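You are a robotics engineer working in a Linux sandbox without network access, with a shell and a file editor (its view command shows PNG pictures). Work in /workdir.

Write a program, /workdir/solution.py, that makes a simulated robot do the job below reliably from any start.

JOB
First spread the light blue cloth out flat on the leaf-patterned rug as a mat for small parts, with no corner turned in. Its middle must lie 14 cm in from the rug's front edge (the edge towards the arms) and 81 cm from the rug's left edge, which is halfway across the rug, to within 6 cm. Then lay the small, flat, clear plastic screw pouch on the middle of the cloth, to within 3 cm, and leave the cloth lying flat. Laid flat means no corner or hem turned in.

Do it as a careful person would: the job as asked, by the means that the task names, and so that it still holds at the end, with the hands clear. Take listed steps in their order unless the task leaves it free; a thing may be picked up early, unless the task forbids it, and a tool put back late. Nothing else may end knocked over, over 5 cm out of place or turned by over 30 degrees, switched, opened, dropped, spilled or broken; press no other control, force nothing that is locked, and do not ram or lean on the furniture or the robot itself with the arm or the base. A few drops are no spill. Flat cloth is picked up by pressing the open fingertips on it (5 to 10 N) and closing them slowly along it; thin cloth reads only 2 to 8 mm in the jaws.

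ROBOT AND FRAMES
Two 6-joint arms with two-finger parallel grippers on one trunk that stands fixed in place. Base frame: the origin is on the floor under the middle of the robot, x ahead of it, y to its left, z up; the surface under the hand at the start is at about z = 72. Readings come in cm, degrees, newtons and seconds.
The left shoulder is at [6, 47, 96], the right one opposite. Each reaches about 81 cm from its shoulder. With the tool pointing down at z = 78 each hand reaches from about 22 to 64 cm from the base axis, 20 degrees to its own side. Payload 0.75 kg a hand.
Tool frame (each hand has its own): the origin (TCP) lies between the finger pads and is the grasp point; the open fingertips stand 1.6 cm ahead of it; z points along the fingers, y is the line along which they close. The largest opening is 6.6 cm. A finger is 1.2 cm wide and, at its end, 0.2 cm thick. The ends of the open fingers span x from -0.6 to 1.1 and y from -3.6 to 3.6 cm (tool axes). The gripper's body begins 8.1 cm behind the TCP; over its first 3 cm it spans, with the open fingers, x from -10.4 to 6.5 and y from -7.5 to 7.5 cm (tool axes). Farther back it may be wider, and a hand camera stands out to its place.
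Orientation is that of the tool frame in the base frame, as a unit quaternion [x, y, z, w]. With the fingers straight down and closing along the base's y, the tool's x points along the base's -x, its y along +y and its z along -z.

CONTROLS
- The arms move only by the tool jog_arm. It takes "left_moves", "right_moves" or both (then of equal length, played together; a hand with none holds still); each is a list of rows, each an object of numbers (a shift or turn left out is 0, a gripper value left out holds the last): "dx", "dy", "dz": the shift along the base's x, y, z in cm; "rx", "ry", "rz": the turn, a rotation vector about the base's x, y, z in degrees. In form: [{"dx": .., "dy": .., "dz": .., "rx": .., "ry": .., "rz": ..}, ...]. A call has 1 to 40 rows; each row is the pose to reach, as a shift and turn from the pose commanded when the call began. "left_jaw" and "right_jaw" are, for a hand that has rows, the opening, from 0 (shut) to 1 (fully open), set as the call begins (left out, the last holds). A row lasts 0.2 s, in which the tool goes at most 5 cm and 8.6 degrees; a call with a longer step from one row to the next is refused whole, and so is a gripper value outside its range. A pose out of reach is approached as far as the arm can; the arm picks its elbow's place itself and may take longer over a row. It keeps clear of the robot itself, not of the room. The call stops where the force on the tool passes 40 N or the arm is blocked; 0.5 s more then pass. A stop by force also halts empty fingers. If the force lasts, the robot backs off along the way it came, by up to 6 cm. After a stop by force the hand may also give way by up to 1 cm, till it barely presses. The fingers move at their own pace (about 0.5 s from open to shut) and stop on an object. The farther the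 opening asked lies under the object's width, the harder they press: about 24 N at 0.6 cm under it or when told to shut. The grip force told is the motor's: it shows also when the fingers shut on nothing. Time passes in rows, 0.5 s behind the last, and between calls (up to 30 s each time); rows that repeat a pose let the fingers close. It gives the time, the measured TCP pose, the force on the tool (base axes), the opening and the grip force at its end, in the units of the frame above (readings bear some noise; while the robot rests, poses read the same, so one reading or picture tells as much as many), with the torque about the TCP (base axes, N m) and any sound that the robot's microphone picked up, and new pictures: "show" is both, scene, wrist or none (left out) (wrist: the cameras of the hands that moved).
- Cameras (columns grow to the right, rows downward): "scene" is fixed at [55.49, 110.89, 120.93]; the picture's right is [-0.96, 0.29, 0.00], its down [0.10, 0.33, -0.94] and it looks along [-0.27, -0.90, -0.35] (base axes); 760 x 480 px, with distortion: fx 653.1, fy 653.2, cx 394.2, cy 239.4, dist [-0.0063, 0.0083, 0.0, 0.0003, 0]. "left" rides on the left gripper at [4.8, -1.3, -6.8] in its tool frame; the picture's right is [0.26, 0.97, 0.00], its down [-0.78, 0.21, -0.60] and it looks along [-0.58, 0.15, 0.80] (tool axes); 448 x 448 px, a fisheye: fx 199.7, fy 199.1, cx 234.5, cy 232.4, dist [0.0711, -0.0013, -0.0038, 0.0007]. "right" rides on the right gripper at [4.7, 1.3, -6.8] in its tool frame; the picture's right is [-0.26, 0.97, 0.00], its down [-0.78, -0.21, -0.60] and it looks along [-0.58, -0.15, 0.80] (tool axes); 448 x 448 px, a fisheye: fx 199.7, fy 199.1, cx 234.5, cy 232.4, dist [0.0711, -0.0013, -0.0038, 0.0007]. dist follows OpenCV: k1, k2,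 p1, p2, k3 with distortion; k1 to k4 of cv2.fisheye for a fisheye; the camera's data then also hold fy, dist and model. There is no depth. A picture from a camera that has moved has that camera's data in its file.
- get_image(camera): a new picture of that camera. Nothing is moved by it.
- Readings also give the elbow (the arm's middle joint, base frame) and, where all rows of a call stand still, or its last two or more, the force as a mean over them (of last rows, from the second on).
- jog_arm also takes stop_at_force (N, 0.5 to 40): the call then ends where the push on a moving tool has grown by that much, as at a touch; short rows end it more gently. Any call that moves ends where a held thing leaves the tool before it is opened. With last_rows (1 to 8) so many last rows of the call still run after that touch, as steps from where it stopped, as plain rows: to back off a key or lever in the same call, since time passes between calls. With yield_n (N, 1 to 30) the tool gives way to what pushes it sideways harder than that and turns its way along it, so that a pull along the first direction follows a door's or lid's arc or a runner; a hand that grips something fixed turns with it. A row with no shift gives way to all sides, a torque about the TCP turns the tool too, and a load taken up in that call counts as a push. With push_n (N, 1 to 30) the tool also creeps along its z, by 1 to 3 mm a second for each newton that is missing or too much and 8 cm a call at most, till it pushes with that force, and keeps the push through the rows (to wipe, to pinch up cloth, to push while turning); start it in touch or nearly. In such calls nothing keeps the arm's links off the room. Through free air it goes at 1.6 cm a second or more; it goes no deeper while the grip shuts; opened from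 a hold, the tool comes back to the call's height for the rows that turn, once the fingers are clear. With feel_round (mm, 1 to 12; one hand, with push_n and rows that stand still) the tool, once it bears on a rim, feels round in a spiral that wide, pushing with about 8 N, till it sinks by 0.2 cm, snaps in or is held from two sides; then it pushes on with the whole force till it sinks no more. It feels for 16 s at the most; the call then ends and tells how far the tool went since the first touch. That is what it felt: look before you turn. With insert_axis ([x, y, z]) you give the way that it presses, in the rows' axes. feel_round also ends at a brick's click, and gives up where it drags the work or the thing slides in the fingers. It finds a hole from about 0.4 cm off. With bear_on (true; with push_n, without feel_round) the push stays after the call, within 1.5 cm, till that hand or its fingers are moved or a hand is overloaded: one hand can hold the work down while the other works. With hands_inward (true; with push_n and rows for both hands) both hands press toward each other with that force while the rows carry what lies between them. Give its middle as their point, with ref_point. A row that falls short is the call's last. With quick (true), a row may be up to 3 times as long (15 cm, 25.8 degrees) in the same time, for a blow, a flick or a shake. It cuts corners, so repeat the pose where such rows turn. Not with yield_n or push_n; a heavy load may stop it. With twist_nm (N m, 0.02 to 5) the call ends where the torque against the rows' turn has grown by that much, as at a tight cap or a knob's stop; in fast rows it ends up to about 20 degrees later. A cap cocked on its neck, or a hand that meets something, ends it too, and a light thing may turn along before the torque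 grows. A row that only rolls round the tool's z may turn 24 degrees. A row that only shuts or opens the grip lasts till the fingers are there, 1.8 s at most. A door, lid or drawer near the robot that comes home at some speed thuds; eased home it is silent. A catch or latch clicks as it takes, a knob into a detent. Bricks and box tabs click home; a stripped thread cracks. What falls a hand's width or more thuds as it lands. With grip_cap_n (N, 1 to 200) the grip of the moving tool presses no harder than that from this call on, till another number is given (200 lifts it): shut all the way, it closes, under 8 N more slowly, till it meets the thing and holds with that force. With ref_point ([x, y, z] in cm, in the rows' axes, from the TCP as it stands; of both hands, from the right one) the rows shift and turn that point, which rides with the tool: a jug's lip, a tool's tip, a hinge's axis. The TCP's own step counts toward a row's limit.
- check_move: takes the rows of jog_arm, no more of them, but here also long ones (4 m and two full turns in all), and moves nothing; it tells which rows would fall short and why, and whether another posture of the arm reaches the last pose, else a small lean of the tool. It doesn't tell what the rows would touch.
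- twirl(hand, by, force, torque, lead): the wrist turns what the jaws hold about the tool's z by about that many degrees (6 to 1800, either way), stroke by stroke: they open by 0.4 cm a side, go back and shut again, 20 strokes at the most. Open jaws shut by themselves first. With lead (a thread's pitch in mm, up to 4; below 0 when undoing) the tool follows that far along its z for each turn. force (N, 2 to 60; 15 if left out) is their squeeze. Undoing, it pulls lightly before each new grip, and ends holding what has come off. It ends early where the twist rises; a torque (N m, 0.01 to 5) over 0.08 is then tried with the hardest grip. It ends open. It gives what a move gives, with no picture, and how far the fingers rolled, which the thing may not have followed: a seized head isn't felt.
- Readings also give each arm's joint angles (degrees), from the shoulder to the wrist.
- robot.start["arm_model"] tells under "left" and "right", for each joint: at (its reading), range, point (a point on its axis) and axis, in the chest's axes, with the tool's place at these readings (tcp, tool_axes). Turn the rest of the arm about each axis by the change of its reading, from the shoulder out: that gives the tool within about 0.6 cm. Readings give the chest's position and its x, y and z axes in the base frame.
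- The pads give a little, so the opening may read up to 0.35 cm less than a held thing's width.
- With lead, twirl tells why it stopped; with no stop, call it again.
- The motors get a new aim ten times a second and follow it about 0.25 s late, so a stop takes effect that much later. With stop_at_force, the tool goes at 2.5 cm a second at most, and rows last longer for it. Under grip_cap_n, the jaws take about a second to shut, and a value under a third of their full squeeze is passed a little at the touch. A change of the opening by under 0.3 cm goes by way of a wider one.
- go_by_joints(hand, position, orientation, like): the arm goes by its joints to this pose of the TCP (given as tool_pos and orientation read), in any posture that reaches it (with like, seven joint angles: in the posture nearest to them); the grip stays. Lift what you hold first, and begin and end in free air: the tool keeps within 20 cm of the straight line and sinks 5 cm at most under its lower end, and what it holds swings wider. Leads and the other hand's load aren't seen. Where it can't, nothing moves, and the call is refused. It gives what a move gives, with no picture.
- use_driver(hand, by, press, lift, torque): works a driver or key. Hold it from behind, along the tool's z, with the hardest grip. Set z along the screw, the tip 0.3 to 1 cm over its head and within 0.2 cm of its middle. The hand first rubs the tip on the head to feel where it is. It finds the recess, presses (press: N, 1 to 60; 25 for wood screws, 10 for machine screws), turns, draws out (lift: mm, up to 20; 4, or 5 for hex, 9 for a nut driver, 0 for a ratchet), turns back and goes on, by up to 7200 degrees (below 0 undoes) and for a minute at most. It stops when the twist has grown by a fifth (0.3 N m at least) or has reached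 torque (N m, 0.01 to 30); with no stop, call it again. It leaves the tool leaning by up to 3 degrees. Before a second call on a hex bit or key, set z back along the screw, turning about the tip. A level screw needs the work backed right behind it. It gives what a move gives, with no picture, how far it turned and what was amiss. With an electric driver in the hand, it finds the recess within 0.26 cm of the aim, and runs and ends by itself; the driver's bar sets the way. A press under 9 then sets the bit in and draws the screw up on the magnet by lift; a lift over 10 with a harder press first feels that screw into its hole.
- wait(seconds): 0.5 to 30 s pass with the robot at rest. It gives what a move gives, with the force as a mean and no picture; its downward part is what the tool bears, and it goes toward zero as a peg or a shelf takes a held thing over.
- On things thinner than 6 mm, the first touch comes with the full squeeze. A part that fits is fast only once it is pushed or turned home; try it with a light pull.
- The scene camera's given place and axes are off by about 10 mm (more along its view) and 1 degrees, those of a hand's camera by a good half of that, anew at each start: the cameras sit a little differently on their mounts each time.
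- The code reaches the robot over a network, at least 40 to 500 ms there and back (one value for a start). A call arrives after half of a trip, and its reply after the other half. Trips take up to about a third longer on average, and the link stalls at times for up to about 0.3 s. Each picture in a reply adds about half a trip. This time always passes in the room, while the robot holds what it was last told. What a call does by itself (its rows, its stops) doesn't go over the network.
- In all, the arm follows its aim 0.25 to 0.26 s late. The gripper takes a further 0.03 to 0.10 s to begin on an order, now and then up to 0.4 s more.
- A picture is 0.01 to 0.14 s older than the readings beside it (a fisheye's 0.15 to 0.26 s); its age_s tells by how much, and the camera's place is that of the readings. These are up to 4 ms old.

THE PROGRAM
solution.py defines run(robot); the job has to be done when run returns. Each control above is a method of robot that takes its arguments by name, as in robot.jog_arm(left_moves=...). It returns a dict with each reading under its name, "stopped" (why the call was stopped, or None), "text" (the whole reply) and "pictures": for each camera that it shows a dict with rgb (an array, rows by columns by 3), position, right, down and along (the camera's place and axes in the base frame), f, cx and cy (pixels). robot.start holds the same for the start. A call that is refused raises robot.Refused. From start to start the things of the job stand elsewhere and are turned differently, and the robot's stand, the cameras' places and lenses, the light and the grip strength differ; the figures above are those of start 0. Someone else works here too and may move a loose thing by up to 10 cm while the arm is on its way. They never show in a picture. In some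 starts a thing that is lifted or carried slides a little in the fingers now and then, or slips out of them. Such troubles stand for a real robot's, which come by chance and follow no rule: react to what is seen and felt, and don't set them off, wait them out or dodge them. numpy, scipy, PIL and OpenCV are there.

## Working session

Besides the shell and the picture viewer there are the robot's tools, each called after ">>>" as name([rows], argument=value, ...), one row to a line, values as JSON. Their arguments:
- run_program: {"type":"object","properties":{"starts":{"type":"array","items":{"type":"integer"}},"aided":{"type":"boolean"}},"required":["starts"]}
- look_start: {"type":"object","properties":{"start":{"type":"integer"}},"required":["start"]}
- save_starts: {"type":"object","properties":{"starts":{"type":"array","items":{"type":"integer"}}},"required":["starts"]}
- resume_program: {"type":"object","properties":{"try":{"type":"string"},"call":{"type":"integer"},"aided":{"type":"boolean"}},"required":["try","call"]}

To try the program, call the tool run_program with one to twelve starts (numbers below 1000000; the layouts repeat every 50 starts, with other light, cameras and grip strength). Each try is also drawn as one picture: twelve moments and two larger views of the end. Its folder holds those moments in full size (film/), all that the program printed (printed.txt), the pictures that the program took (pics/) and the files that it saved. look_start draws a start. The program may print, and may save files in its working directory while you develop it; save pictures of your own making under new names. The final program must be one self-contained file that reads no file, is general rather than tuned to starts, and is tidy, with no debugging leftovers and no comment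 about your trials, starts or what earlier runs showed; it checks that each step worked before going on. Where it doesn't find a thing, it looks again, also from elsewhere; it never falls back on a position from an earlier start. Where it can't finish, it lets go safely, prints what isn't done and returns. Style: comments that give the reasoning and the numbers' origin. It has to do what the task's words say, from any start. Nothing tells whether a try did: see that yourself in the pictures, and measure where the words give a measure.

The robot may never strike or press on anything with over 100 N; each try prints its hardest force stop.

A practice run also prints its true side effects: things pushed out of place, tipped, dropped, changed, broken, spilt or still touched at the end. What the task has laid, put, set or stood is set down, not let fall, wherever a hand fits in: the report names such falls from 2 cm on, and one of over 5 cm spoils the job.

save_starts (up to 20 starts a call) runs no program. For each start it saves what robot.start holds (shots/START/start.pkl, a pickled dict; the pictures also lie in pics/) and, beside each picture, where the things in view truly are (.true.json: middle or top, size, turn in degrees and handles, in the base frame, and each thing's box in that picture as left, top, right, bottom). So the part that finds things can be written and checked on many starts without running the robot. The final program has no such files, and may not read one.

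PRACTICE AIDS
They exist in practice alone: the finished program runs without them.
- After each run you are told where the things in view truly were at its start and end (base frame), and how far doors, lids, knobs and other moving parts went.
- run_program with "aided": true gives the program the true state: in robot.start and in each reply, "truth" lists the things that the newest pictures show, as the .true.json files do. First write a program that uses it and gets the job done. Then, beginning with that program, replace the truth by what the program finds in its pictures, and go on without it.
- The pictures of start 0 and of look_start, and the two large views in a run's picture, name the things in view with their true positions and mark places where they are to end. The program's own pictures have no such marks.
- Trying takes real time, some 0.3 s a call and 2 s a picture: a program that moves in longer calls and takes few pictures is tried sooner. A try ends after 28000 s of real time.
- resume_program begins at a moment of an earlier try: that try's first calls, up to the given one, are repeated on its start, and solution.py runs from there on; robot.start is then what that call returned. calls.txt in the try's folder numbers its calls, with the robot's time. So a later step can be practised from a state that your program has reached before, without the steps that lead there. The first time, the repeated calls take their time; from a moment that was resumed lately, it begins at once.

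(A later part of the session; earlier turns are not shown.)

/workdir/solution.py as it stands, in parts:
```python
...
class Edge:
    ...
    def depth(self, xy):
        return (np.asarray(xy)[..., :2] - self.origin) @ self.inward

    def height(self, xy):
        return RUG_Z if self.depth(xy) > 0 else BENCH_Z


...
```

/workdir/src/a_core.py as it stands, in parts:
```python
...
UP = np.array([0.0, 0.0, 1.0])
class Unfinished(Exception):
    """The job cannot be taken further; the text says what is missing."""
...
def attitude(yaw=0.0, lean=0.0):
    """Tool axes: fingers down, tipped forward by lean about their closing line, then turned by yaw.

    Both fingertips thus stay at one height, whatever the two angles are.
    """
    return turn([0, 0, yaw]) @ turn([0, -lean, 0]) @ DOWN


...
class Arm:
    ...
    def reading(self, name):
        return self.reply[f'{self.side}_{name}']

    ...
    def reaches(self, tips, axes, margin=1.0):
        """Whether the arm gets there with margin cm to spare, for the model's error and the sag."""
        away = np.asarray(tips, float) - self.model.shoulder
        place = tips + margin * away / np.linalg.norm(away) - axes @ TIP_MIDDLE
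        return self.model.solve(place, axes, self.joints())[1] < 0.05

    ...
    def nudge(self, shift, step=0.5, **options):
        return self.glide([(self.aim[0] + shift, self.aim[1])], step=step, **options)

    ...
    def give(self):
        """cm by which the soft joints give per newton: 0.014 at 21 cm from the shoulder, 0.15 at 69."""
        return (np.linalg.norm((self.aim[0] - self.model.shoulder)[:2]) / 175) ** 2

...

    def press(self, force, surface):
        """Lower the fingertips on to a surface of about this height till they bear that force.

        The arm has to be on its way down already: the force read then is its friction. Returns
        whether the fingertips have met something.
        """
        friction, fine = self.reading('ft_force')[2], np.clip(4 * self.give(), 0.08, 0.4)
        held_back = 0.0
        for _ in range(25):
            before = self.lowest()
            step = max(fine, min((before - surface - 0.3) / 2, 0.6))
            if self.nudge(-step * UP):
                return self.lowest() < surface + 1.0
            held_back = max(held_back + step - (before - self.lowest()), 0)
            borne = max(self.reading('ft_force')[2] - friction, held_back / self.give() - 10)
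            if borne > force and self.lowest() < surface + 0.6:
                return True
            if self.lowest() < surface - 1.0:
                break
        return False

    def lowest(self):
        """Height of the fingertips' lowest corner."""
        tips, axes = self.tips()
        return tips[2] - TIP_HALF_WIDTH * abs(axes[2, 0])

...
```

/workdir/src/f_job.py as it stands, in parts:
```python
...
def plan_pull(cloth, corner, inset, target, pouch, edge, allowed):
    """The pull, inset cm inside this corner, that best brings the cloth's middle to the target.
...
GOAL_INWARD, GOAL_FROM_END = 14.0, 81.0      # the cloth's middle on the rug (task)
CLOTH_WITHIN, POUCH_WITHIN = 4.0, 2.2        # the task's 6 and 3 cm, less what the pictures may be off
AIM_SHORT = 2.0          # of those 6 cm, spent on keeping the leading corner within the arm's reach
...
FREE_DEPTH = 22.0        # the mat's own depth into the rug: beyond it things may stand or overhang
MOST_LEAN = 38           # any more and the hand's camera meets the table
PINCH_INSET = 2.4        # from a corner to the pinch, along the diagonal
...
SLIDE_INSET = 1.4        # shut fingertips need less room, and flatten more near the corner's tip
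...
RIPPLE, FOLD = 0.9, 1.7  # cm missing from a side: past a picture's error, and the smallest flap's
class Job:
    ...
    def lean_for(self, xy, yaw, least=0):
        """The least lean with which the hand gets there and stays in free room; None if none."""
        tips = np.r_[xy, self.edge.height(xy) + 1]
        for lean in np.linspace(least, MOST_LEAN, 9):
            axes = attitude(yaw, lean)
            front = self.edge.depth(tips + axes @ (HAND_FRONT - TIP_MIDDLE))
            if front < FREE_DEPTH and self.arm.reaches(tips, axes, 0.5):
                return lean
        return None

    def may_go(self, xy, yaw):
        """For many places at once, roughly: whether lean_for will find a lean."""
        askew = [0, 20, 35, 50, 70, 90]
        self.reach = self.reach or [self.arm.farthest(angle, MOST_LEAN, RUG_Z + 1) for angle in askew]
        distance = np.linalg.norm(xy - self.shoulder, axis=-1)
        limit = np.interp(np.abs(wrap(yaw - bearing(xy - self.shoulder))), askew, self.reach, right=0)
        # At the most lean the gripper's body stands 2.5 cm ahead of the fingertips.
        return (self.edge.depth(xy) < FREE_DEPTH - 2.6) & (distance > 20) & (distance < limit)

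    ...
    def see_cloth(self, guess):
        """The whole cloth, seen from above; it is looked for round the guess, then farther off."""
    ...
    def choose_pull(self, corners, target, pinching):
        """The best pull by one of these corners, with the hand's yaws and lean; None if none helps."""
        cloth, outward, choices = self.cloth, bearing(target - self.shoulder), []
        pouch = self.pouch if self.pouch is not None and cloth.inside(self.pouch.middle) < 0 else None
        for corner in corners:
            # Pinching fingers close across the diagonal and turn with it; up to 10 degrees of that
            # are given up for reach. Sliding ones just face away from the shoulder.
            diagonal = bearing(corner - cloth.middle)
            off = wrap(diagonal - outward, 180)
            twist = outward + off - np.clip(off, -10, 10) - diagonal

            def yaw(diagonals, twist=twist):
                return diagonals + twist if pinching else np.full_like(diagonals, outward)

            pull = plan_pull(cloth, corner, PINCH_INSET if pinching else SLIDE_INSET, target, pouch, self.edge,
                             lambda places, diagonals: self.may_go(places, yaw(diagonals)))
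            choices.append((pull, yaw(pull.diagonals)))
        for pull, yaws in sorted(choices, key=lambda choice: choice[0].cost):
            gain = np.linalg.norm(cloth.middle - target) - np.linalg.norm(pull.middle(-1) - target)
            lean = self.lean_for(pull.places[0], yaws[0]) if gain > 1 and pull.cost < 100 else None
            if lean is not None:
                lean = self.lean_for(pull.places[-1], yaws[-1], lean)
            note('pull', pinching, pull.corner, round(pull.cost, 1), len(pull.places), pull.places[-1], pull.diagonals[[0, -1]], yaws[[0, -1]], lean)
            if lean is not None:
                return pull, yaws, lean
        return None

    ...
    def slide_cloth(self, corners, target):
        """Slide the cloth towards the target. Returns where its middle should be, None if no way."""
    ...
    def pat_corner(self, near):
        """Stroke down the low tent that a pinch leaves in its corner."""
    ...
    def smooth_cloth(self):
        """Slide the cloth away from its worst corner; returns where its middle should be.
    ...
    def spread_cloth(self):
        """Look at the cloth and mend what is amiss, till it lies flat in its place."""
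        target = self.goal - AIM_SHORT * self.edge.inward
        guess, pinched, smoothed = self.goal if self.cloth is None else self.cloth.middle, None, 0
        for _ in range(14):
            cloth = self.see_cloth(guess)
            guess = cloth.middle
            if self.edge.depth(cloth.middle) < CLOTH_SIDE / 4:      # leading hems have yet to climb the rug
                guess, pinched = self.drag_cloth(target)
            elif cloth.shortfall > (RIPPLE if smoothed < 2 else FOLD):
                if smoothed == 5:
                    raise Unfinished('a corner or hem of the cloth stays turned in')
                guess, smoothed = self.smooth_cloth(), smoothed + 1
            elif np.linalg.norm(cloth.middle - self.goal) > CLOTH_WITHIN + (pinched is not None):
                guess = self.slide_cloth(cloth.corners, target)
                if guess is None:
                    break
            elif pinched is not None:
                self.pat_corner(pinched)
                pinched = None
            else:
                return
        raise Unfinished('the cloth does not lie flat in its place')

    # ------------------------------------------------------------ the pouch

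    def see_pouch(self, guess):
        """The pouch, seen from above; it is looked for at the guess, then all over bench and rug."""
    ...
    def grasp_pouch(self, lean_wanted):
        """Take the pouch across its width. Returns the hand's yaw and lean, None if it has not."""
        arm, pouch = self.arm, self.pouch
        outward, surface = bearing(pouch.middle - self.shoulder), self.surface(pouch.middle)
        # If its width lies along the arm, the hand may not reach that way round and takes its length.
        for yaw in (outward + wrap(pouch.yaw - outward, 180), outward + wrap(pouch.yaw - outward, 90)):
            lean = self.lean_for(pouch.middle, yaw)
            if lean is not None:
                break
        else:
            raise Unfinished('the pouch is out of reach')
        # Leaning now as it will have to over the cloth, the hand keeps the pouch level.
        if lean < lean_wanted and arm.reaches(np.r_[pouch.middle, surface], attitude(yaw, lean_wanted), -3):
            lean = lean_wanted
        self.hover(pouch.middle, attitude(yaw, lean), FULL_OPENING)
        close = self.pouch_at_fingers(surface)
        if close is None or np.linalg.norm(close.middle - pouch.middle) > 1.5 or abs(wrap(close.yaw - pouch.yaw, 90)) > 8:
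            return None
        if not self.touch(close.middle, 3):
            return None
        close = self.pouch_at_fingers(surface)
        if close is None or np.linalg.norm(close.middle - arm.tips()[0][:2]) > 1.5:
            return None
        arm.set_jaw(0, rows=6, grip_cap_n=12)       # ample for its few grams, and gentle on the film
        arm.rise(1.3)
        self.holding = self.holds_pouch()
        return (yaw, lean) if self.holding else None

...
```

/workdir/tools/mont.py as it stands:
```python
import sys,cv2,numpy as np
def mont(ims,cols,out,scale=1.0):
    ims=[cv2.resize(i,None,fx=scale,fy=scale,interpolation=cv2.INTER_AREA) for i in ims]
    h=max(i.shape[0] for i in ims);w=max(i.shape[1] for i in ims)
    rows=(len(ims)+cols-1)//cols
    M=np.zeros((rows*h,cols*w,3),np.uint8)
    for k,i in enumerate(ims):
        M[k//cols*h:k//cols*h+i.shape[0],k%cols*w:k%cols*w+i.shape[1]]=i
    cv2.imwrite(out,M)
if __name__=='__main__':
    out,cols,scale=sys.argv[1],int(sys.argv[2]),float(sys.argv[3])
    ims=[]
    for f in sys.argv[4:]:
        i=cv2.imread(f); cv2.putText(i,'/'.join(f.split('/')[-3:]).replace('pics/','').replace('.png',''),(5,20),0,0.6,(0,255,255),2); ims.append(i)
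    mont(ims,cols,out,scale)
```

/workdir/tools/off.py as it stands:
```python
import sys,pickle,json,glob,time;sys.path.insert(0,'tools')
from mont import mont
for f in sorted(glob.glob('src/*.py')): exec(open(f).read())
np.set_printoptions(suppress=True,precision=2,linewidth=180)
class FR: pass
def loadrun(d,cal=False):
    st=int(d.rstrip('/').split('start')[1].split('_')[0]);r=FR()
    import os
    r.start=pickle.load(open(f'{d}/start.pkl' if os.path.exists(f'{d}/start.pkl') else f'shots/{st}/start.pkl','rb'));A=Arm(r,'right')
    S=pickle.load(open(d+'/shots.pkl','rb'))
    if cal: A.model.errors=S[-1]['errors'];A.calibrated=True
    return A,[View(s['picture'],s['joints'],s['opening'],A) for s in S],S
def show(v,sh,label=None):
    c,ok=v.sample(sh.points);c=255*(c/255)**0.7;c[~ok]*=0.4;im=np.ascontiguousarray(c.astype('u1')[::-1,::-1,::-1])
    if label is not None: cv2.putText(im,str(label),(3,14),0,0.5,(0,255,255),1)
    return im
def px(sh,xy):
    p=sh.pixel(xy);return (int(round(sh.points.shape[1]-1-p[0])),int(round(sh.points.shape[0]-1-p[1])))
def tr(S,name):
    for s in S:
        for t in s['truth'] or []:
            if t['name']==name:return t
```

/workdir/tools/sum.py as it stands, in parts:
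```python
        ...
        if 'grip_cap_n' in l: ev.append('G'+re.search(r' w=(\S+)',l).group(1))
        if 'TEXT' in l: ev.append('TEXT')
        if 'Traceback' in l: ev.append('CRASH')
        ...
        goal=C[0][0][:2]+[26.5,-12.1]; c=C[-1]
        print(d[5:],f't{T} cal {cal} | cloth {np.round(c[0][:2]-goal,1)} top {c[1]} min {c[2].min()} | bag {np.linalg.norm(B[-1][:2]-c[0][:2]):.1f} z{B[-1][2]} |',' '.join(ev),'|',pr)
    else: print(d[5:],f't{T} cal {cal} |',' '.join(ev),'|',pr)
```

```bash
cd /workdir && python3 tools/sum.py 016; grep -h '^agree' runs/016*/log.txt | tr '\n' ' '
```

```text
016_start1 t198 cal 2 24 0.12 | cloth [-2.6  0.9] top 72.9 min 14.6 | bag 0.4 z72.8 | (0.3) D (0.1) p (0.1) o G4.76 o (0.1) o | Done
016_start12 t213 cal 2 18 0.12 | cloth [-1.7 -0.3] top 72.9 min 14.5 | bag 0.1 z72.8 | (0.4) D (0.2) p (0.2) o o G4.77 o (0.4) o | Done
016_start13 t220 cal 2 24 0.13 | cloth [-2.7 -0.9] top 72.9 min 14.5 | bag 0.3 z72.8 | (0.3) D (0.3) p (0.3) o G4.73 o (0.2) o | Done
016_start4 t186 cal 2 23 0.12 | cloth [-1.5  0.1] top 72.9 min 14.6 | bag 0.4 z72.8 | (0.4) D (0.2) p (0.2) o G4.72 o (0.2) o | Done
016_start6 t173 cal 2 22 0.12 | cloth [-1.4 -0.8] top 73.6 min 14.2 | bag 0.5 z72.8 | (0.5) D (0.1) p! (0.1) o G4.71 o (0.2) o | Done
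016_start7 t174 cal 2 27 0.13 | cloth [-1.1 -0.2] top 73.0 min 14.5 | bag 0.4 z72.8 | (0.5) D (0.3) p! (0.3) o G4.74 o (0.4) o | Done
agree 0.9704918032786886 agree 0.978807145019679 agree 0.9836571076164046 agree 0.9770800627943486 agree 0.9782458563535912 agree 0.9819633353045535 
```

```bash
cd /workdir && F='s/ +/ /g; s/\[ /[/g; s/ \]/]/g; s/tips=//; s/TRUE cloth.*sides/S/; s/z \[[^]]*\]//; s/S \[[^]]*\]//'; grep -n -B9 -A8 -i 'force' runs/016_start1/log.txt | sed -E "$F" | cut -c1-220 | head -40; grep -h -E '^(pat|pull)' runs/016_start[67]/log.txt
```

```text
107- t=162 n=7 [29.99 -56.31 73.14] low=73.03 lean=12 roll=-2.4 yaw=65 lag=[-0.62 0.38 0.02] F=[5.5 -1.6 -10.] w=4.73 
108- t=164 n=9 [36.74 -51.27 75.08] low=74.98 lean=10 roll=0.4 yaw=50 lag=[-0.53 0.06 0.59] F=[-11.6 2.8 4.1] w=4.73 
109- t=167 n=9 [44.03 -46.42 74.89] low=74.80 lean=10 roll=0.4 yaw=34 lag=[-0.53 -0.03 0.41] F=[-13.8 0.1 3.3] w=4.73 
110- t=169 n=9 [51.41 -41.73 74.96] low=74.86 lean=10 roll=0.2 yaw=20 lag=[-0.45 -0.27 0.47] F=[-15.1 -2.1 3.3] w=4.73 
111- t=172 n=9 [58.54 -36.76 74.65] low=74.55 lean=10 roll=0.1 yaw=14 lag=[-0.6 -0.24 0.16] F=[-20.8 -4.1 3.5] w=4.73 
112- t=175 n=9 [66.08 -31.79 74.33] low=74.24 lean=9 roll=0.2 yaw=14 lag=[-0.33 -0.2 -0.16] F=[-32.6 -8.1 4.1] w=4.72 
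113- shot 22   TRUE bag [65.5, -29.6, 73.9] yaw 16.0 tilt 0
114-close {'middle': array([65.45, -31.95]), 'yaw': 14.0362015, 'length': 5.626818, 'width': 4.9962354, 'misfit': 0.3105477}
115- t=177 n=4 [67.05 -31.59 74.47] low=74.38 lean=9 roll=0.2 yaw=14 lag=[-0.39 -0.28 -0.03] F=[-36.4 -9.6 4.1] w=4.72 
116: t=178 n=3 [67.16 -31.65 74.55] low=74.45 lean=10 roll=-0.1 yaw=14 lag=[0. 0. 0.] F=[-17.8 -5.6 0.3] w=4.72 stopped in row 3 (right hand): the force on the tool passed its limit at 40 N (the readings are from after t
117- t=179 n=2 [67.15 -31.54 74.54] low=74.45 lean=10 roll=0.3 yaw=14 lag=[0. 0.1 0.] F=[19.4 5.7 -1.] w=5.13 {'jaw': 5.1} 
118- t=180 n=2 [67.14 -31.6 74.54] low=74.45 lean=10 roll=0.0 yaw=14 lag=[-0.01 0.04 0.] F=[13.5 3.2 -0.4] w=5.53 {'jaw': 5.5} 
119- t=182 n=2 [67.14 -31.57 74.57] low=74.48 lean=10 roll=0.1 yaw=14 lag=[-0.01 0.07 0.03] F=[20.4 5. -1.] w=5.93 {'jaw': 5.9} 
120- shot 23   TRUE bag [66.5, -29.5, 72.8] yaw 15.0 tilt 0
121- t=184 n=5 [63.02 -31.8 78.99] low=78.91 lean=8 roll=0.2 yaw=14 lag=[-0.08 -0.2 -1.41] F=[30.5 7. -4.9] w=5.93 
122- t=186 n=5 [64.22 -31.67 84.93] low=84.75 lean=19 roll=-0.9 yaw=-0 lag=[0.1 -0.05 -1.49] F=[27.8 8.2 -2.5] w=6.6 {'jaw': 6.6} 
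123- shot 24   TRUE bag [66.5, -29.5, 72.8] yaw 15.0 tilt 0
124-pouch {'middle': array([66.77, -31.74]), 'yaw': 14.0362015, 'length': 5.6510873, 'width': 5.044738, 'misfit': 0.295825}
pull True [ 44.18 -24.89] 2.2 32 [ 68.08 -34.22] [-41.72 -34.82] [-31.72 -24.82] 33.25
pat [ 69.71 -35.69] None
pull True [ 45.21 -29.67] 2.2 32 [ 69.27 -38.6 ] [-40.74 -33.84] [-30.74 -23.84] 38.0
pat [ 70.23 -39.67] None
```

```bash
cd /workdir && cat > tools/t27.py <<'E'
exec(open('tools/off.py').read())
import re
rows=[]
for d in sorted(glob.glob('runs/016*')+glob.glob('runs/013_start39')):
    A,V,S=loadrun(d,True); best=[]
    for l in open(d+'/log.txt'):
        m=re.search(r'tips=\[(.*?)\] low=(\S+) lean=(\d+) roll=\S+ yaw=(\S+).*F=\[(.*?)\]',l)
        if m:
            F=np.linalg.norm(np.array(m.group(5).split(),float)); best.append((F,np.array(m.group(1).split(),float),int(m.group(3)),float(m.group(4))))
    best.sort(key=lambda b:-b[0]); out=[]
    for F,p,lean,yaw in best[:12:2]:
        mg=max([m for m in np.arange(-1,8,0.5) if A.reaches(p,attitude(yaw,lean),m)] or [-9]); out.append(f'{F:.0f}N m{mg} z{p[2]:.0f} L{lean}')
    print(d[5:],' | '.join(out))
E
python3 tools/t27.py
```

```text
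013_start39 36N m1.0 z75 L12 | 32N m1.5 z73 L0 | 30N m1.5 z75 L12 | 29N m0.5 z73 L34 | 28N m1.5 z74 L0 | 28N m0.5 z73 L10
016_start1 38N m0.0 z74 L9 | 34N m0.5 z74 L34 | 32N m4.0 z79 L8 | 30N m0.5 z73 L34 | 29N m6.5 z85 L19 | 28N m1.0 z73 L34
016_start12 24N m4.5 z74 L4 | 22N m6.0 z73 L38 | 22N m7.5 z84 L17 | 21N m7.5 z100 L1 | 20N m7.0 z73 L38 | 19N m7.5 z75 L38
016_start13 29N m1.5 z75 L10 | 29N m1.0 z74 L33 | 27N m1.0 z73 L10 | 27N m5.0 z78 L10 | 26N m2.5 z75 L33 | 25N m0.5 z73 L34
016_start4 36N m1.5 z74 L12 | 32N m1.5 z73 L10 | 32N m1.5 z73 L10 | 30N m1.5 z74 L9 | 29N m2.0 z73 L33 | 28N m4.5 z98 L1
016_start6 26N m3.0 z73 L5 | 24N m7.5 z78 L5 | 23N m3.5 z73 L5 | 22N m4.0 z74 L5 | 22N m7.5 z84 L18 | 21N m4.0 z73 L34
016_start7 24N m5.0 z74 L9 | 23N m4.5 z73 L9 | 21N m4.5 z73 L38 | 21N m7.5 z79 L10 | 20N m4.5 z73 L9 | 19N m7.5 z75 L38
```

```bash
cd /workdir && python3 - <<'E'
s=open('src/a_core.py').read()
a=s.index("    def press(self, force, surface):"); b=s.index("    def lowest(self):")
s=s[:a]+'''    def press(self, force, surface):
        """Lower the fingertips on to a surface of about this height till they bear that force.

        The push shows as a rise of the force read over the friction read at first, or as a command
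        that the hand no longer follows, of which friction explains up to 10 N. Returns whether
        the fingertips have met something at that height.
        """
        friction, fine = self.reading('ft_force')[2], np.clip(4 * self.give(), 0.08, 0.4)
        held_back, stops = 0.0, 0
        for _ in range(30):
            before = self.lowest()
            step = max(fine, min((before - surface - 0.3) / 2, 0.6))
            stopped = self.nudge(-step * UP)
            held_back = 0 if stopped else max(held_back + step - (before - self.lowest()), 0)
            borne = max(self.reading('ft_force')[2] - friction, held_back / self.give() - 10)
            if self.lowest() < surface + 0.6 and (stopped or borne > force):
                return True
            # A single stop in free air can be friction alone, near full stretch.
            stops += bool(stopped)
            if stops > 1 or borne > 25 or self.lowest() < surface - 1.0:
                break
        return False

'''+s[b:]
open('src/a_core.py','w').write(s)
s=open('src/f_job.py').read()
s=s.replace('''        """The least lean with which the hand gets there and stays in free room; None if none."""
        tips = np.r_[xy, self.edge.height(xy) + 1]
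''','''        """The least lean with which the hand gets there and stays in free room; None if none.

        Near full stretch the joints' friction reads as almost the 40 N that stop the arm, so 5 cm
        of reach are kept in hand for as long as more lean can buy them.
        """
        tips = np.r_[xy, self.edge.height(xy) + 1]
''').replace("self.arm.reaches(tips, axes, 0.5):","self.arm.reaches(tips, axes, 5 if lean < MOST_LEAN else 0.5):")
s=s.replace('''    def may_go(self, xy, yaw):
        """For many places at once, roughly: whether lean_for will find a lean."""''','''    def may_go(self, xy, yaw, spare):
        """For many places at once, roughly: whether lean_for finds a lean, also spare cm deeper."""''').replace("(self.edge.depth(xy) < FREE_DEPTH - 2.6)","(self.edge.depth(xy) + spare < FREE_DEPTH - 2.6)")
s=s.replace('''            pull = plan_pull(cloth, corner, PINCH_INSET if pinching else SLIDE_INSET, target, pouch, self.edge,
                             lambda places, diagonals: self.may_go(places, yaw(diagonals)))''','''            # After a pinch, the corner's tip beyond it has to be within reach too.
            inset, spare = (PINCH_INSET, 1.6) if pinching else (SLIDE_INSET, 0)
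            pull = plan_pull(cloth, corner, inset, target, pouch, self.edge,
                             lambda places, diagonals: self.may_go(places, yaw(diagonals), spare))''')
s=s.replace('''        # Leaning now as it will have to over the cloth, the hand keeps the pouch level.
        if lean < lean_wanted and arm.reaches(np.r_[pouch.middle, surface], attitude(yaw, lean_wanted), -3):
            lean = lean_wanted
''','''        # Leaning now as it will have to over the cloth, the hand keeps the pouch level; but the
        # wrist, some 25 cm up the hand, has to stay 19 cm from the shoulder to clear the trunk.
        room = (np.linalg.norm(pouch.middle - self.shoulder) - 19) / 25
        lean = max(lean, min(lean_wanted, math.degrees(math.asin(np.clip(room, 0, 1)))))
''')
s=s.replace('''        for _ in range(14):
            cloth = self.see_cloth(guess)
            guess = cloth.middle
''','''        for _ in range(14):
            cloth = self.see_cloth(guess)
            guess, miss = cloth.middle, np.linalg.norm(cloth.middle - self.goal)
''').replace('''            elif np.linalg.norm(cloth.middle - self.goal) > CLOTH_WITHIN + (pinched is not None):
                guess = self.slide_cloth(cloth.corners, target)
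                if guess is None:
                    break
            elif pinched is not None:
                self.pat_corner(pinched)
                pinched = None
            else:
                return
''','''            elif pinched is not None:
                self.pat_corner(pinched)
                pinched = None
            else:
                guess = self.slide_cloth(cloth.corners, target) if miss > 2 * AIM_SHORT else None
                if guess is None and miss < CLOTH_WITHIN:
                    return
                if guess is None:
                    break
''').replace("CLOTH_WITHIN, POUCH_WITHIN = 4.0, 2.2 ","CLOTH_WITHIN, POUCH_WITHIN = 5.0, 2.4 ")
s=s.replace('''            elif cloth.shortfall > (RIPPLE if smoothed < 2 else FOLD):
                if smoothed == 5:
                    raise Unfinished('a corner or hem of the cloth stays turned in')
                guess, smoothed = self.smooth_cloth(), smoothed + 1
            elif pinched is not None:
                self.pat_corner(pinched)
                pinched = None
''','''            elif pinched is not None:
                self.pat_corner(pinched)
                pinched = None
            elif cloth.shortfall > (RIPPLE if smoothed < 2 else FOLD):
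                if smoothed == 5:
                    raise Unfinished('a corner or hem of the cloth stays turned in')
                guess, smoothed = self.smooth_cloth(), smoothed + 1
''')
open('src/f_job.py','w').write(s)
s=open('tools/sum.py').read()
s=s.replace("        if 'TEXT' in l","        if 'stopped in' in l: ev.append('STOP')\n        m=re.search(r'F=\\[(.*?)\\]',l)\n        if m: FM=max(FM,np.linalg.norm(np.array(m.group(1).split(),float)))\n        if 'TEXT' in l").replace("T=0","T=0;FM=0").replace("f't{T} cal {cal} | cloth","f't{T} F{FM:.0f} cal {cal} | cloth")
open('tools/sum.py','w').write(s)
E
cat src/*.py exp/dbg.py > solution.py; python3 -c "import ast;ast.parse(open('solution.py').read())"
```

```text
(no output)
```

>>> run_program(starts=[1,32,0,16,21,8,9,10,14,15], aided=true)

```text
start 1: the program ran to its end; ended at 369 s after 208 calls; force stops 0; side effects: none; picture: runs/017_start1/film.png
truly, at the start (base frame, cm): microfibre cloth middle [42.2, -18.2, 72.1]; rug front top [66.0, -17.0, 72.4], turned -90.0 degrees; screw bag middle [29.5, -55.0, 72.2], turned 67.0 degrees; computer mouse middle [70.4, -60.9, 74.1], turned -94.0 degrees
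truly, at the end (base frame, cm): microfibre cloth middle [61.6, -33.4, 72.6]; rug front top [66.0, -17.0, 72.4], turned -90.0 degrees; screw bag middle [29.5, -55.0, 72.2], turned 67.0 degrees; blue brush middle [32.0, 41.3, 72.3], turned -82.0 degrees; plastic spudger middle [36.0, 41.0, 72.2], turned -94.0 degrees; alcohol pad middle [44.0, 40.0, 73.4], turned -90.0 degrees; computer mouse middle [70.4, -60.9, 74.1], turned -94.0 degrees
truly, parts that move: laptop lid turns from 0 (shut) to 130 (open) degrees: -0 at the start, -0 to -0 on the way, -0 at the end; near controller right stick turns from -22 (shut) to 22 (open) degrees: -0 at the start, -0 to -0 on the way, -0 at the end; near controller left stick turns from -22 (shut) to 22 (open) degrees: -0 at the start, -0 to -0 on the way, -0 at the end; fan rotor turns from 0 (shut) to 360 (open) degrees: -0 at the start, -0 to -0 on the way, -0 at the end; middle case fan turns from 0 (shut) to 360 (open) degrees: 0 at the start, 0 to 0 on the way, 0 at the end; lower case fan turns from 0 (shut) to 360 (open) degrees: 0 at the start, 0 to 0 on the way, 0 at the end
Not done: the cloth is not spread in its place and the pouch not laid on it (the cloth was not found).

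start 32: the program ran to its end; ended at 198 s after 113 calls; force stops 0; side effects: none; picture: runs/017_start32/film.png
truly, at the start (base frame, cm): microfibre cloth middle [42.2, -18.2, 72.1]; rug front top [66.0, -17.0, 72.4], turned -90.0 degrees; screw bag middle [40.5, -49.2, 72.2], turned 73.0 degrees
truly, at the end (base frame, cm): microfibre cloth middle [66.3, -29.7, 72.5]; rug front top [66.0, -17.0, 72.4], turned -90.0 degrees; screw bag middle [66.3, -29.3, 72.8], turned 18.0 degrees; blue brush middle [32.0, 41.3, 72.3], turned -82.0 degrees; plastic spudger middle [36.0, 41.0, 72.2], turned -94.0 degrees; alcohol pad middle [44.0, 40.0, 73.4], turned -90.0 degrees; computer mouse middle [70.4, -60.9, 74.1], turned -94.0 degrees; solid state drive middle [42.0, -90.0, 72.7], turned -92.0 degrees
truly, parts that move: laptop lid turns from 0 (shut) to 130 (open) degrees: -0 at the start, -0 to -0 on the way, -0 at the end; board power button slides from 0 (shut) to 1 (open) mm: -0 at the start, -0 to -0 on the way, -0 at the end; fan rotor turns from 0 (shut) to 360 (open) degrees: -0 at the start, -0 to -0 on the way, -0 at the end; near controller right stick turns from -22 (shut) to 22 (open) degrees: -0 at the start, -0 to -0 on the way, -0 at the end
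Done: the cloth lies flat on the rug, with the pouch on its middle.

start 0: the program ran to its end; ended at 185 s after 115 calls; force stops 0; side effects: none; picture: runs/017_start0/film.png
truly, at the start (base frame, cm): microfibre cloth middle [42.2, -23.2, 72.1]; rug front top [66.0, -22.0, 72.4], turned -90.0 degrees; screw bag middle [50.8, -50.7, 72.2], turned 98.0 degrees
truly, at the end (base frame, cm): microfibre cloth middle [67.6, -35.5, 72.5]; rug front top [66.0, -22.0, 72.4], turned -90.0 degrees; screw bag middle [67.0, -35.2, 72.8], turned -165.0 degrees; blue brush middle [32.0, 36.3, 72.3], turned -82.0 degrees; plastic spudger middle [36.0, 36.0, 72.2], turned -94.0 degrees; alcohol pad middle [44.0, 35.0, 73.4], turned -90.0 degrees; computer mouse middle [70.4, -65.9, 74.1], turned -94.0 degrees
truly, parts that move: laptop lid turns from 0 (shut) to 130 (open) degrees: -0 at the start, -0 to -0 on the way, -0 at the end; near controller right stick turns from -22 (shut) to 22 (open) degrees: -0 at the start, -0 to -0 on the way, -0 at the end; near controller left stick turns from -22 (shut) to 22 (open) degrees: -0 at the start, -0 to -0 on the way, -0 at the end
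Done: the cloth lies flat on the rug, with the pouch on its middle.

start 16: the program ran to its end; ended at 191 s after 119 calls; force stops 0; side effects: none; picture: runs/017_start16/film.png
truly, at the start (base frame, cm): microfibre cloth middle [42.2, -28.2, 72.1]; rug front top [66.0, -27.0, 72.4], turned -90.0 degrees; screw bag middle [35.7, -48.3, 72.2], turned -148.0 degrees; alcohol pad middle [44.0, 30.0, 73.4], turned -90.0 degrees; blue brush middle [32.0, 31.3, 72.3], turned -82.0 degrees; plastic spudger middle [36.0, 31.0, 72.2], turned -94.0 degrees; dropper cap middle [74.3, 8.8, 78.9], turned 0.0 degrees
truly, at the end (base frame, cm): microfibre cloth middle [67.0, -40.2, 72.5]; rug front top [66.0, -27.0, 72.4], turned -90.0 degrees; screw bag middle [66.3, -40.4, 72.8], turned -174.0 degrees; blue brush middle [32.0, 31.3, 72.3], turned -82.0 degrees; plastic spudger middle [36.0, 31.0, 72.2], turned -94.0 degrees; alcohol pad middle [44.0, 30.0, 73.4], turned -90.0 degrees
truly, parts that move: near controller right stick turns from -22 (shut) to 22 (open) degrees: -0 at the start, -0 to -0 on the way, -0 at the end; laptop lid turns from 0 (shut) to 130 (open) degrees: -0 at the start, -0 to -0 on the way, -0 at the end; near controller left stick turns from -22 (shut) to 22 (open) degrees: -0 at the start, -0 to -0 on the way, -0 at the end
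Done: the cloth lies flat on the rug, with the pouch on its middle.

start 21: the program ran to its end; ended at 193 s after 114 calls; force stops 0; side effects: none; picture: runs/017_start21/film.png
truly, at the start (base frame, cm): microfibre cloth middle [42.1, -28.2, 72.1]; rug front top [66.0, -27.0, 72.4], turned -90.0 degrees; screw bag middle [41.2, -48.6, 72.2], turned 20.0 degrees; alcohol pad middle [44.0, 30.0, 73.4], turned -90.0 degrees; plastic spudger middle [36.0, 31.0, 72.2], turned -94.0 degrees; blue brush middle [32.0, 31.3, 72.3], turned -82.0 degrees; dropper cap middle [74.3, 8.8, 78.9], turned 0.0 degrees; oil bottle middle [74.3, 8.8, 75.5], turned 0.0 degrees
truly, at the end (base frame, cm): microfibre cloth middle [67.2, -41.5, 72.5]; rug front top [66.0, -27.0, 72.4], turned -90.0 degrees; screw bag middle [66.7, -41.3, 72.8], turned 5.0 degrees; blue brush middle [32.0, 31.3, 72.3], turned -82.0 degrees; plastic spudger middle [36.0, 31.0, 72.2], turned -94.0 degrees; alcohol pad middle [44.0, 30.0, 73.4], turned -90.0 degrees
truly, parts that move: near controller right stick turns from -22 (shut) to 22 (open) degrees: -0 at the start, -0 to -0 on the way, -0 at the end; near controller left stick turns from -22 (shut) to 22 (open) degrees: -0 at the start, -0 to -0 on the way, -0 at the end; laptop lid turns from 0 (shut) to 130 (open) degrees: -0 at the start, -0 to -0 on the way, -0 at the end; board power button slides from 0 (shut) to 1 (open) mm: -0 at the start, -0 to -0 on the way, -0 at the end
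Done: the cloth lies flat on the rug, with the pouch on its middle.

start 8: the program ran to its end; ended at 223 s after 129 calls; force stops 0; side effects: none; picture: runs/017_start8/film.png
truly, at the start (base frame, cm): microfibre cloth middle [37.1, -28.2, 72.1]; rug front top [61.0, -27.0, 72.4], turned -90.0 degrees; screw bag middle [35.8, -48.7, 72.2], turned -134.0 degrees; alcohol pad middle [39.0, 30.0, 73.4], turned -90.0 degrees; dropper cap middle [69.3, 8.8, 78.9], turned 0.0 degrees; plastic spudger middle [31.0, 31.0, 72.2], turned -94.0 degrees; blue brush middle [27.0, 31.3, 72.3], turned -82.0 degrees; oil bottle middle [69.3, 8.8, 75.5], turned 0.0 degrees
truly, at the end (base frame, cm): microfibre cloth middle [61.7, -39.6, 72.5]; rug front top [61.0, -27.0, 72.4], turned -90.0 degrees; screw bag middle [61.8, -40.1, 72.8], turned -174.0 degrees; alcohol pad middle [39.0, 30.0, 73.4], turned -90.0 degrees; plastic spudger middle [31.0, 31.0, 72.2], turned -94.0 degrees; blue brush middle [27.0, 31.3, 72.3], turned -82.0 degrees; computer mouse middle [65.4, -70.9, 74.1], turned -94.0 degrees; star pillow middle [56.3, 54.5, 75.5]
truly, parts that move: laptop lid turns from 0 (shut) to 130 (open) degrees: -0 at the start, -0 to -0 on the way, -0 at the end; near controller right stick turns from -22 (shut) to 22 (open) degrees: -0 at the start, -0 to -0 on the way, -0 at the end; near controller left stick turns from -22 (shut) to 22 (open) degrees: -0 at the start, -0 to -0 on the way, -0 at the end; board power button slides from 0 (shut) to 1 (open) mm: -0 at the start, -0 to -0 on the way, -0 at the end; fan rotor turns from 0 (shut) to 360 (open) degrees: -0 at the start, -0 to -0 on the way, -0 at the end
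Done: the cloth lies flat on the rug, with the pouch on its middle.

start 9: the program ran to its end; ended at 125 s after 75 calls; force stops 0; side effects: none; picture: runs/017_start9/film.png
truly, at the start (base frame, cm): microfibre cloth middle [37.2, -28.2, 72.1]; rug front top [61.0, -27.0, 72.4], turned -90.0 degrees; screw bag middle [42.6, -60.2, 72.2], turned 97.0 degrees; alcohol pad middle [39.0, 30.0, 73.4], turned -90.0 degrees; plastic spudger middle [31.0, 31.0, 72.2], turned -94.0 degrees; blue brush middle [27.0, 31.3, 72.3], turned -82.0 degrees; dropper cap middle [69.3, 8.8, 78.9], turned 0.0 degrees; oil bottle middle [69.3, 8.8, 75.5], turned 0.0 degrees
truly, at the end (base frame, cm): microfibre cloth middle [61.2, -39.8, 72.5]; rug front top [61.0, -27.0, 72.4], turned -90.0 degrees; screw bag middle [42.6, -60.2, 72.2], turned 97.0 degrees; alcohol pad middle [39.0, 30.0, 73.4], turned -90.0 degrees; plastic spudger middle [31.0, 31.0, 72.2], turned -94.0 degrees; blue brush middle [27.0, 31.3, 72.3], turned -82.0 degrees; star pillow middle [56.3, 54.5, 75.5]; computer mouse middle [65.4, -70.9, 74.1], turned -94.0 degrees
truly, parts that move: laptop lid turns from 0 (shut) to 130 (open) degrees: -0 at the start, -0 to -0 on the way, -0 at the end; near controller right stick turns from -22 (shut) to 22 (open) degrees: -0 at the start, -0 to -0 on the way, -0 at the end; near controller left stick turns from -22 (shut) to 22 (open) degrees: -0 at the start, -0 to -0 on the way, -0 at the end; board power button slides from 0 (shut) to 1 (open) mm: -0 at the start, -0 to -0 on the way, -0 at the end; fan rotor turns from 0 (shut) to 360 (open) degrees: -0 at the start, -0 to -0 on the way, -0 at the end
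Not done: the cloth is not spread in its place and the pouch not laid on it (the cloth was not found).

start 10: the program ran to its end; ended at 234 s after 146 calls; force stops 0; side effects: none; picture: runs/017_start10/film.png
truly, at the start (base frame, cm): microfibre cloth middle [37.2, -18.2, 72.1]; rug front top [61.0, -17.0, 72.4], turned -90.0 degrees; screw bag middle [33.6, -57.0, 72.2], turned -33.0 degrees; dropper cap middle [69.3, 18.8, 78.9], turned 0.0 degrees; oil bottle middle [69.3, 18.8, 75.5], turned 0.0 degrees; alcohol pad middle [39.0, 40.0, 73.4], turned -90.0 degrees
truly, at the end (base frame, cm): microfibre cloth middle [62.8, -30.4, 72.5]; rug front top [61.0, -17.0, 72.4], turned -90.0 degrees; screw bag middle [62.4, -30.2, 72.8], turned 22.0 degrees; alcohol pad middle [39.0, 40.0, 73.4], turned -90.0 degrees; plastic spudger middle [31.0, 41.0, 72.2], turned -94.0 degrees; blue brush middle [27.0, 41.3, 72.3], turned -82.0 degrees; computer mouse middle [65.4, -60.9, 74.1], turned -94.0 degrees; solid state drive middle [37.0, -90.0, 72.7], turned -92.0 degrees
truly, parts that move: laptop lid turns from 0 (shut) to 130 (open) degrees: -0 at the start, -0 to -0 on the way, -0 at the end; board power button slides from 0 (shut) to 1 (open) mm: -0 at the start, -0 to -0 on the way, -0 at the end; near controller right stick turns from -22 (shut) to 22 (open) degrees: -0 at the start, -0 to -0 on the way, -0 at the end; fan rotor turns from 0 (shut) to 360 (open) degrees: -0 at the start, -0 to -0 on the way, -0 at the end; near controller left stick turns from -22 (shut) to 22 (open) degrees: -0 at the start, -0 to -0 on the way, -0 at the end
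solution.py:1198: RuntimeWarning: invalid value encountered in arccos
  note(f"    t={self.reply['time']:.0f} n={len(poses)} tips={p} low={self.lowest():.2f} lean={np.degrees(np.arccos(-a[2,2])):.0f} roll={np.degrees(np.arcsin(a[2,1])):.1f} yaw={bearing(a[:2,1])-90:.0f} lag={rp-self.aim[0]} F={np.array(self.reading('ft_force'))} w={self.opening()} {t or ''} {r or ''}")
Done: the cloth lies flat on the rug, with the pouch on its middle.

start 14: the program ran to its end; ended at 211 s after 117 calls; force stops 0; side effects: none; picture: runs/017_start14/film.png
truly, at the start (base frame, cm): microfibre cloth middle [37.2, -23.2, 72.1]; rug front top [61.0, -22.0, 72.4], turned -90.0 degrees; screw bag middle [38.3, -44.0, 72.2], turned 110.0 degrees; dropper cap middle [69.3, 13.8, 78.9], turned 0.0 degrees; alcohol pad middle [39.0, 35.0, 73.4], turned -90.0 degrees; plastic spudger middle [31.0, 36.0, 72.2], turned -94.0 degrees; blue brush middle [27.0, 36.3, 72.3], turned -82.0 degrees; oil bottle middle [69.3, 13.8, 75.5], turned 0.0 degrees; laptop lid middle [84.3, -31.3, 89.9], turned to -0.0 degrees (shut 0.0, open 130.0); memory module middle [84.4, -38.5, 91.6], turned -88.0 degrees
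truly, at the end (base frame, cm): microfibre cloth middle [61.9, -36.1, 72.5]; rug front top [61.0, -22.0, 72.4], turned -90.0 degrees; screw bag middle [62.1, -36.0, 72.8], turned -158.0 degrees; alcohol pad middle [39.0, 35.0, 73.4], turned -90.0 degrees; plastic spudger middle [31.0, 36.0, 72.2], turned -94.0 degrees; blue brush middle [27.0, 36.3, 72.3], turned -82.0 degrees; computer mouse middle [65.4, -65.9, 74.1], turned -94.0 degrees; star pillow middle [56.3, 59.5, 75.5]
truly, parts that move: laptop lid turns from 0 (shut) to 130 (open) degrees: -0 at the start, -0 to -0 on the way, -0 at the end; near controller right stick turns from -22 (shut) to 22 (open) degrees: -0 at the start, -0 to -0 on the way, -0 at the end; near controller left stick turns from -22 (shut) to 22 (open) degrees: -0 at the start, -0 to -0 on the way, -0 at the end
Done: the cloth lies flat on the rug, with the pouch on its middle.

start 15: the program ran to its end; ended at 210 s after 115 calls; force stops 0; side effects: none; picture: runs/017_start15/film.png
truly, at the start (base frame, cm): microfibre cloth middle [37.2, -18.2, 72.1]; rug front top [61.0, -17.0, 72.4], turned -90.0 degrees; screw bag middle [36.4, -61.5, 72.2], turned 79.0 degrees
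truly, at the end (base frame, cm): microfibre cloth middle [61.6, -29.7, 72.5]; rug front top [61.0, -17.0, 72.4], turned -90.0 degrees; screw bag middle [61.4, -29.9, 72.8], turned -162.0 degrees; alcohol pad middle [39.0, 40.0, 73.4], turned -90.0 degrees; plastic spudger middle [31.0, 41.0, 72.2], turned -94.0 degrees; blue brush middle [27.0, 41.3, 72.3], turned -82.0 degrees; computer mouse middle [65.4, -60.9, 74.1], turned -94.0 degrees; solid state drive middle [37.0, -90.0, 72.7], turned -92.0 degrees
truly, parts that move: laptop lid turns from 0 (shut) to 130 (open) degrees: -0 at the start, -0 to -0 on the way, -0 at the end; near controller right stick turns from -22 (shut) to 22 (open) degrees: -0 at the start, -0 to -0 on the way, -0 at the end; fan rotor turns from 0 (shut) to 360 (open) degrees: -0 at the start, -0 to -0 on the way, -0 at the end; near controller left stick turns from -22 (shut) to 22 (open) degrees: -0 at the start, -0 to -0 on the way, -0 at the end
Done: the cloth lies flat on the rug, with the pouch on its middle.
```

```bash
cd /workdir && python3 tools/sum.py 017
```

```text
017_start0 t185 F27 cal 2 22 0.12 | cloth [-1.1 -0.2] top 72.9 min 14.6 | bag 0.7 z72.8 | (0.5) D (0.2) p (0.2) o G4.73 o (0.2) o | Done
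017_start1 t369 F32 cal 2 25 0.14 | cloth [-7.1 -3.1] top 73.4 min 12.4 | bag 38.7 z72.2 | (0.2) D (3.7) p (3.7) S (2.3) S (2.3) S (2.4) D LOST (2.9) D (2.6) p (2.0) S | Not done: the cloth is not spread in its place and the pouch not laid on it (the cloth was not found).
017_start10 t234 F22 cal 2 19 0.15 | cloth [-0.9 -0.1] top 73.5 min 14.3 | bag 0.4 z72.8 | (0.4) D (3.8) p (3.8) S (0.8) S (0.5) o G4.74 o (0.5) o | solution.py:1198: RuntimeWarning: invalid value encountered in arccos
017_start14 t211 F24 cal 2 24 0.12 | cloth [-1.8 -0.8] top 73.0 min 14.4 | bag 0.2 z72.8 | (0.5) D (0.3) p (0.2) o G4.76 o (0.2) o | Done
017_start15 t210 F24 cal 2 22 0.11 | cloth [-2.1  0.6] top 72.9 min 14.6 | bag 0.3 z72.8 | (0.2) D (0.2) p (0.2) o G4.75 o (0.3) o | Done
017_start16 t191 F24 cal 2 15 0.12 | cloth [-1.7  0.1] top 73.4 min 14.2 | bag 0.7 z72.8 | (0.5) D (0.3) p (0.2) o o G4.75 o (0.6) o | Done
017_start21 t193 F27 cal 2 23 0.14 | cloth [-1.4 -1.2] top 73.0 min 14.5 | bag 0.5 z72.8 | (0.5) D (0.4) p (0.2) o G4.73 o (0.4) o | Done
017_start32 t198 F26 cal 2 18 0.13 | cloth [-2.4  0.6] top 72.8 min 14.5 | bag 0.4 z72.8 | (0.4) D (0.6) p (0.2) o G4.74 o (0.3) o | Done
017_start8 t222 F27 cal 2 13 0.14 | cloth [-1.9  0.7] top 72.9 min 14.6 | bag 0.5 z72.8 | (0.5) D (0.1) p (0.2) o G4.76 STOP o G4.76 o (0.2) o | Done
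017_start9 t125 F22 cal 2 21 0.11 | cloth [-2.5  0.5] top 73.0 min 14.4 | bag 27.6 z72.2 | (0.4) D | Not done: the cloth is not spread in its place and the pouch not laid on it (the cloth was not found).
```

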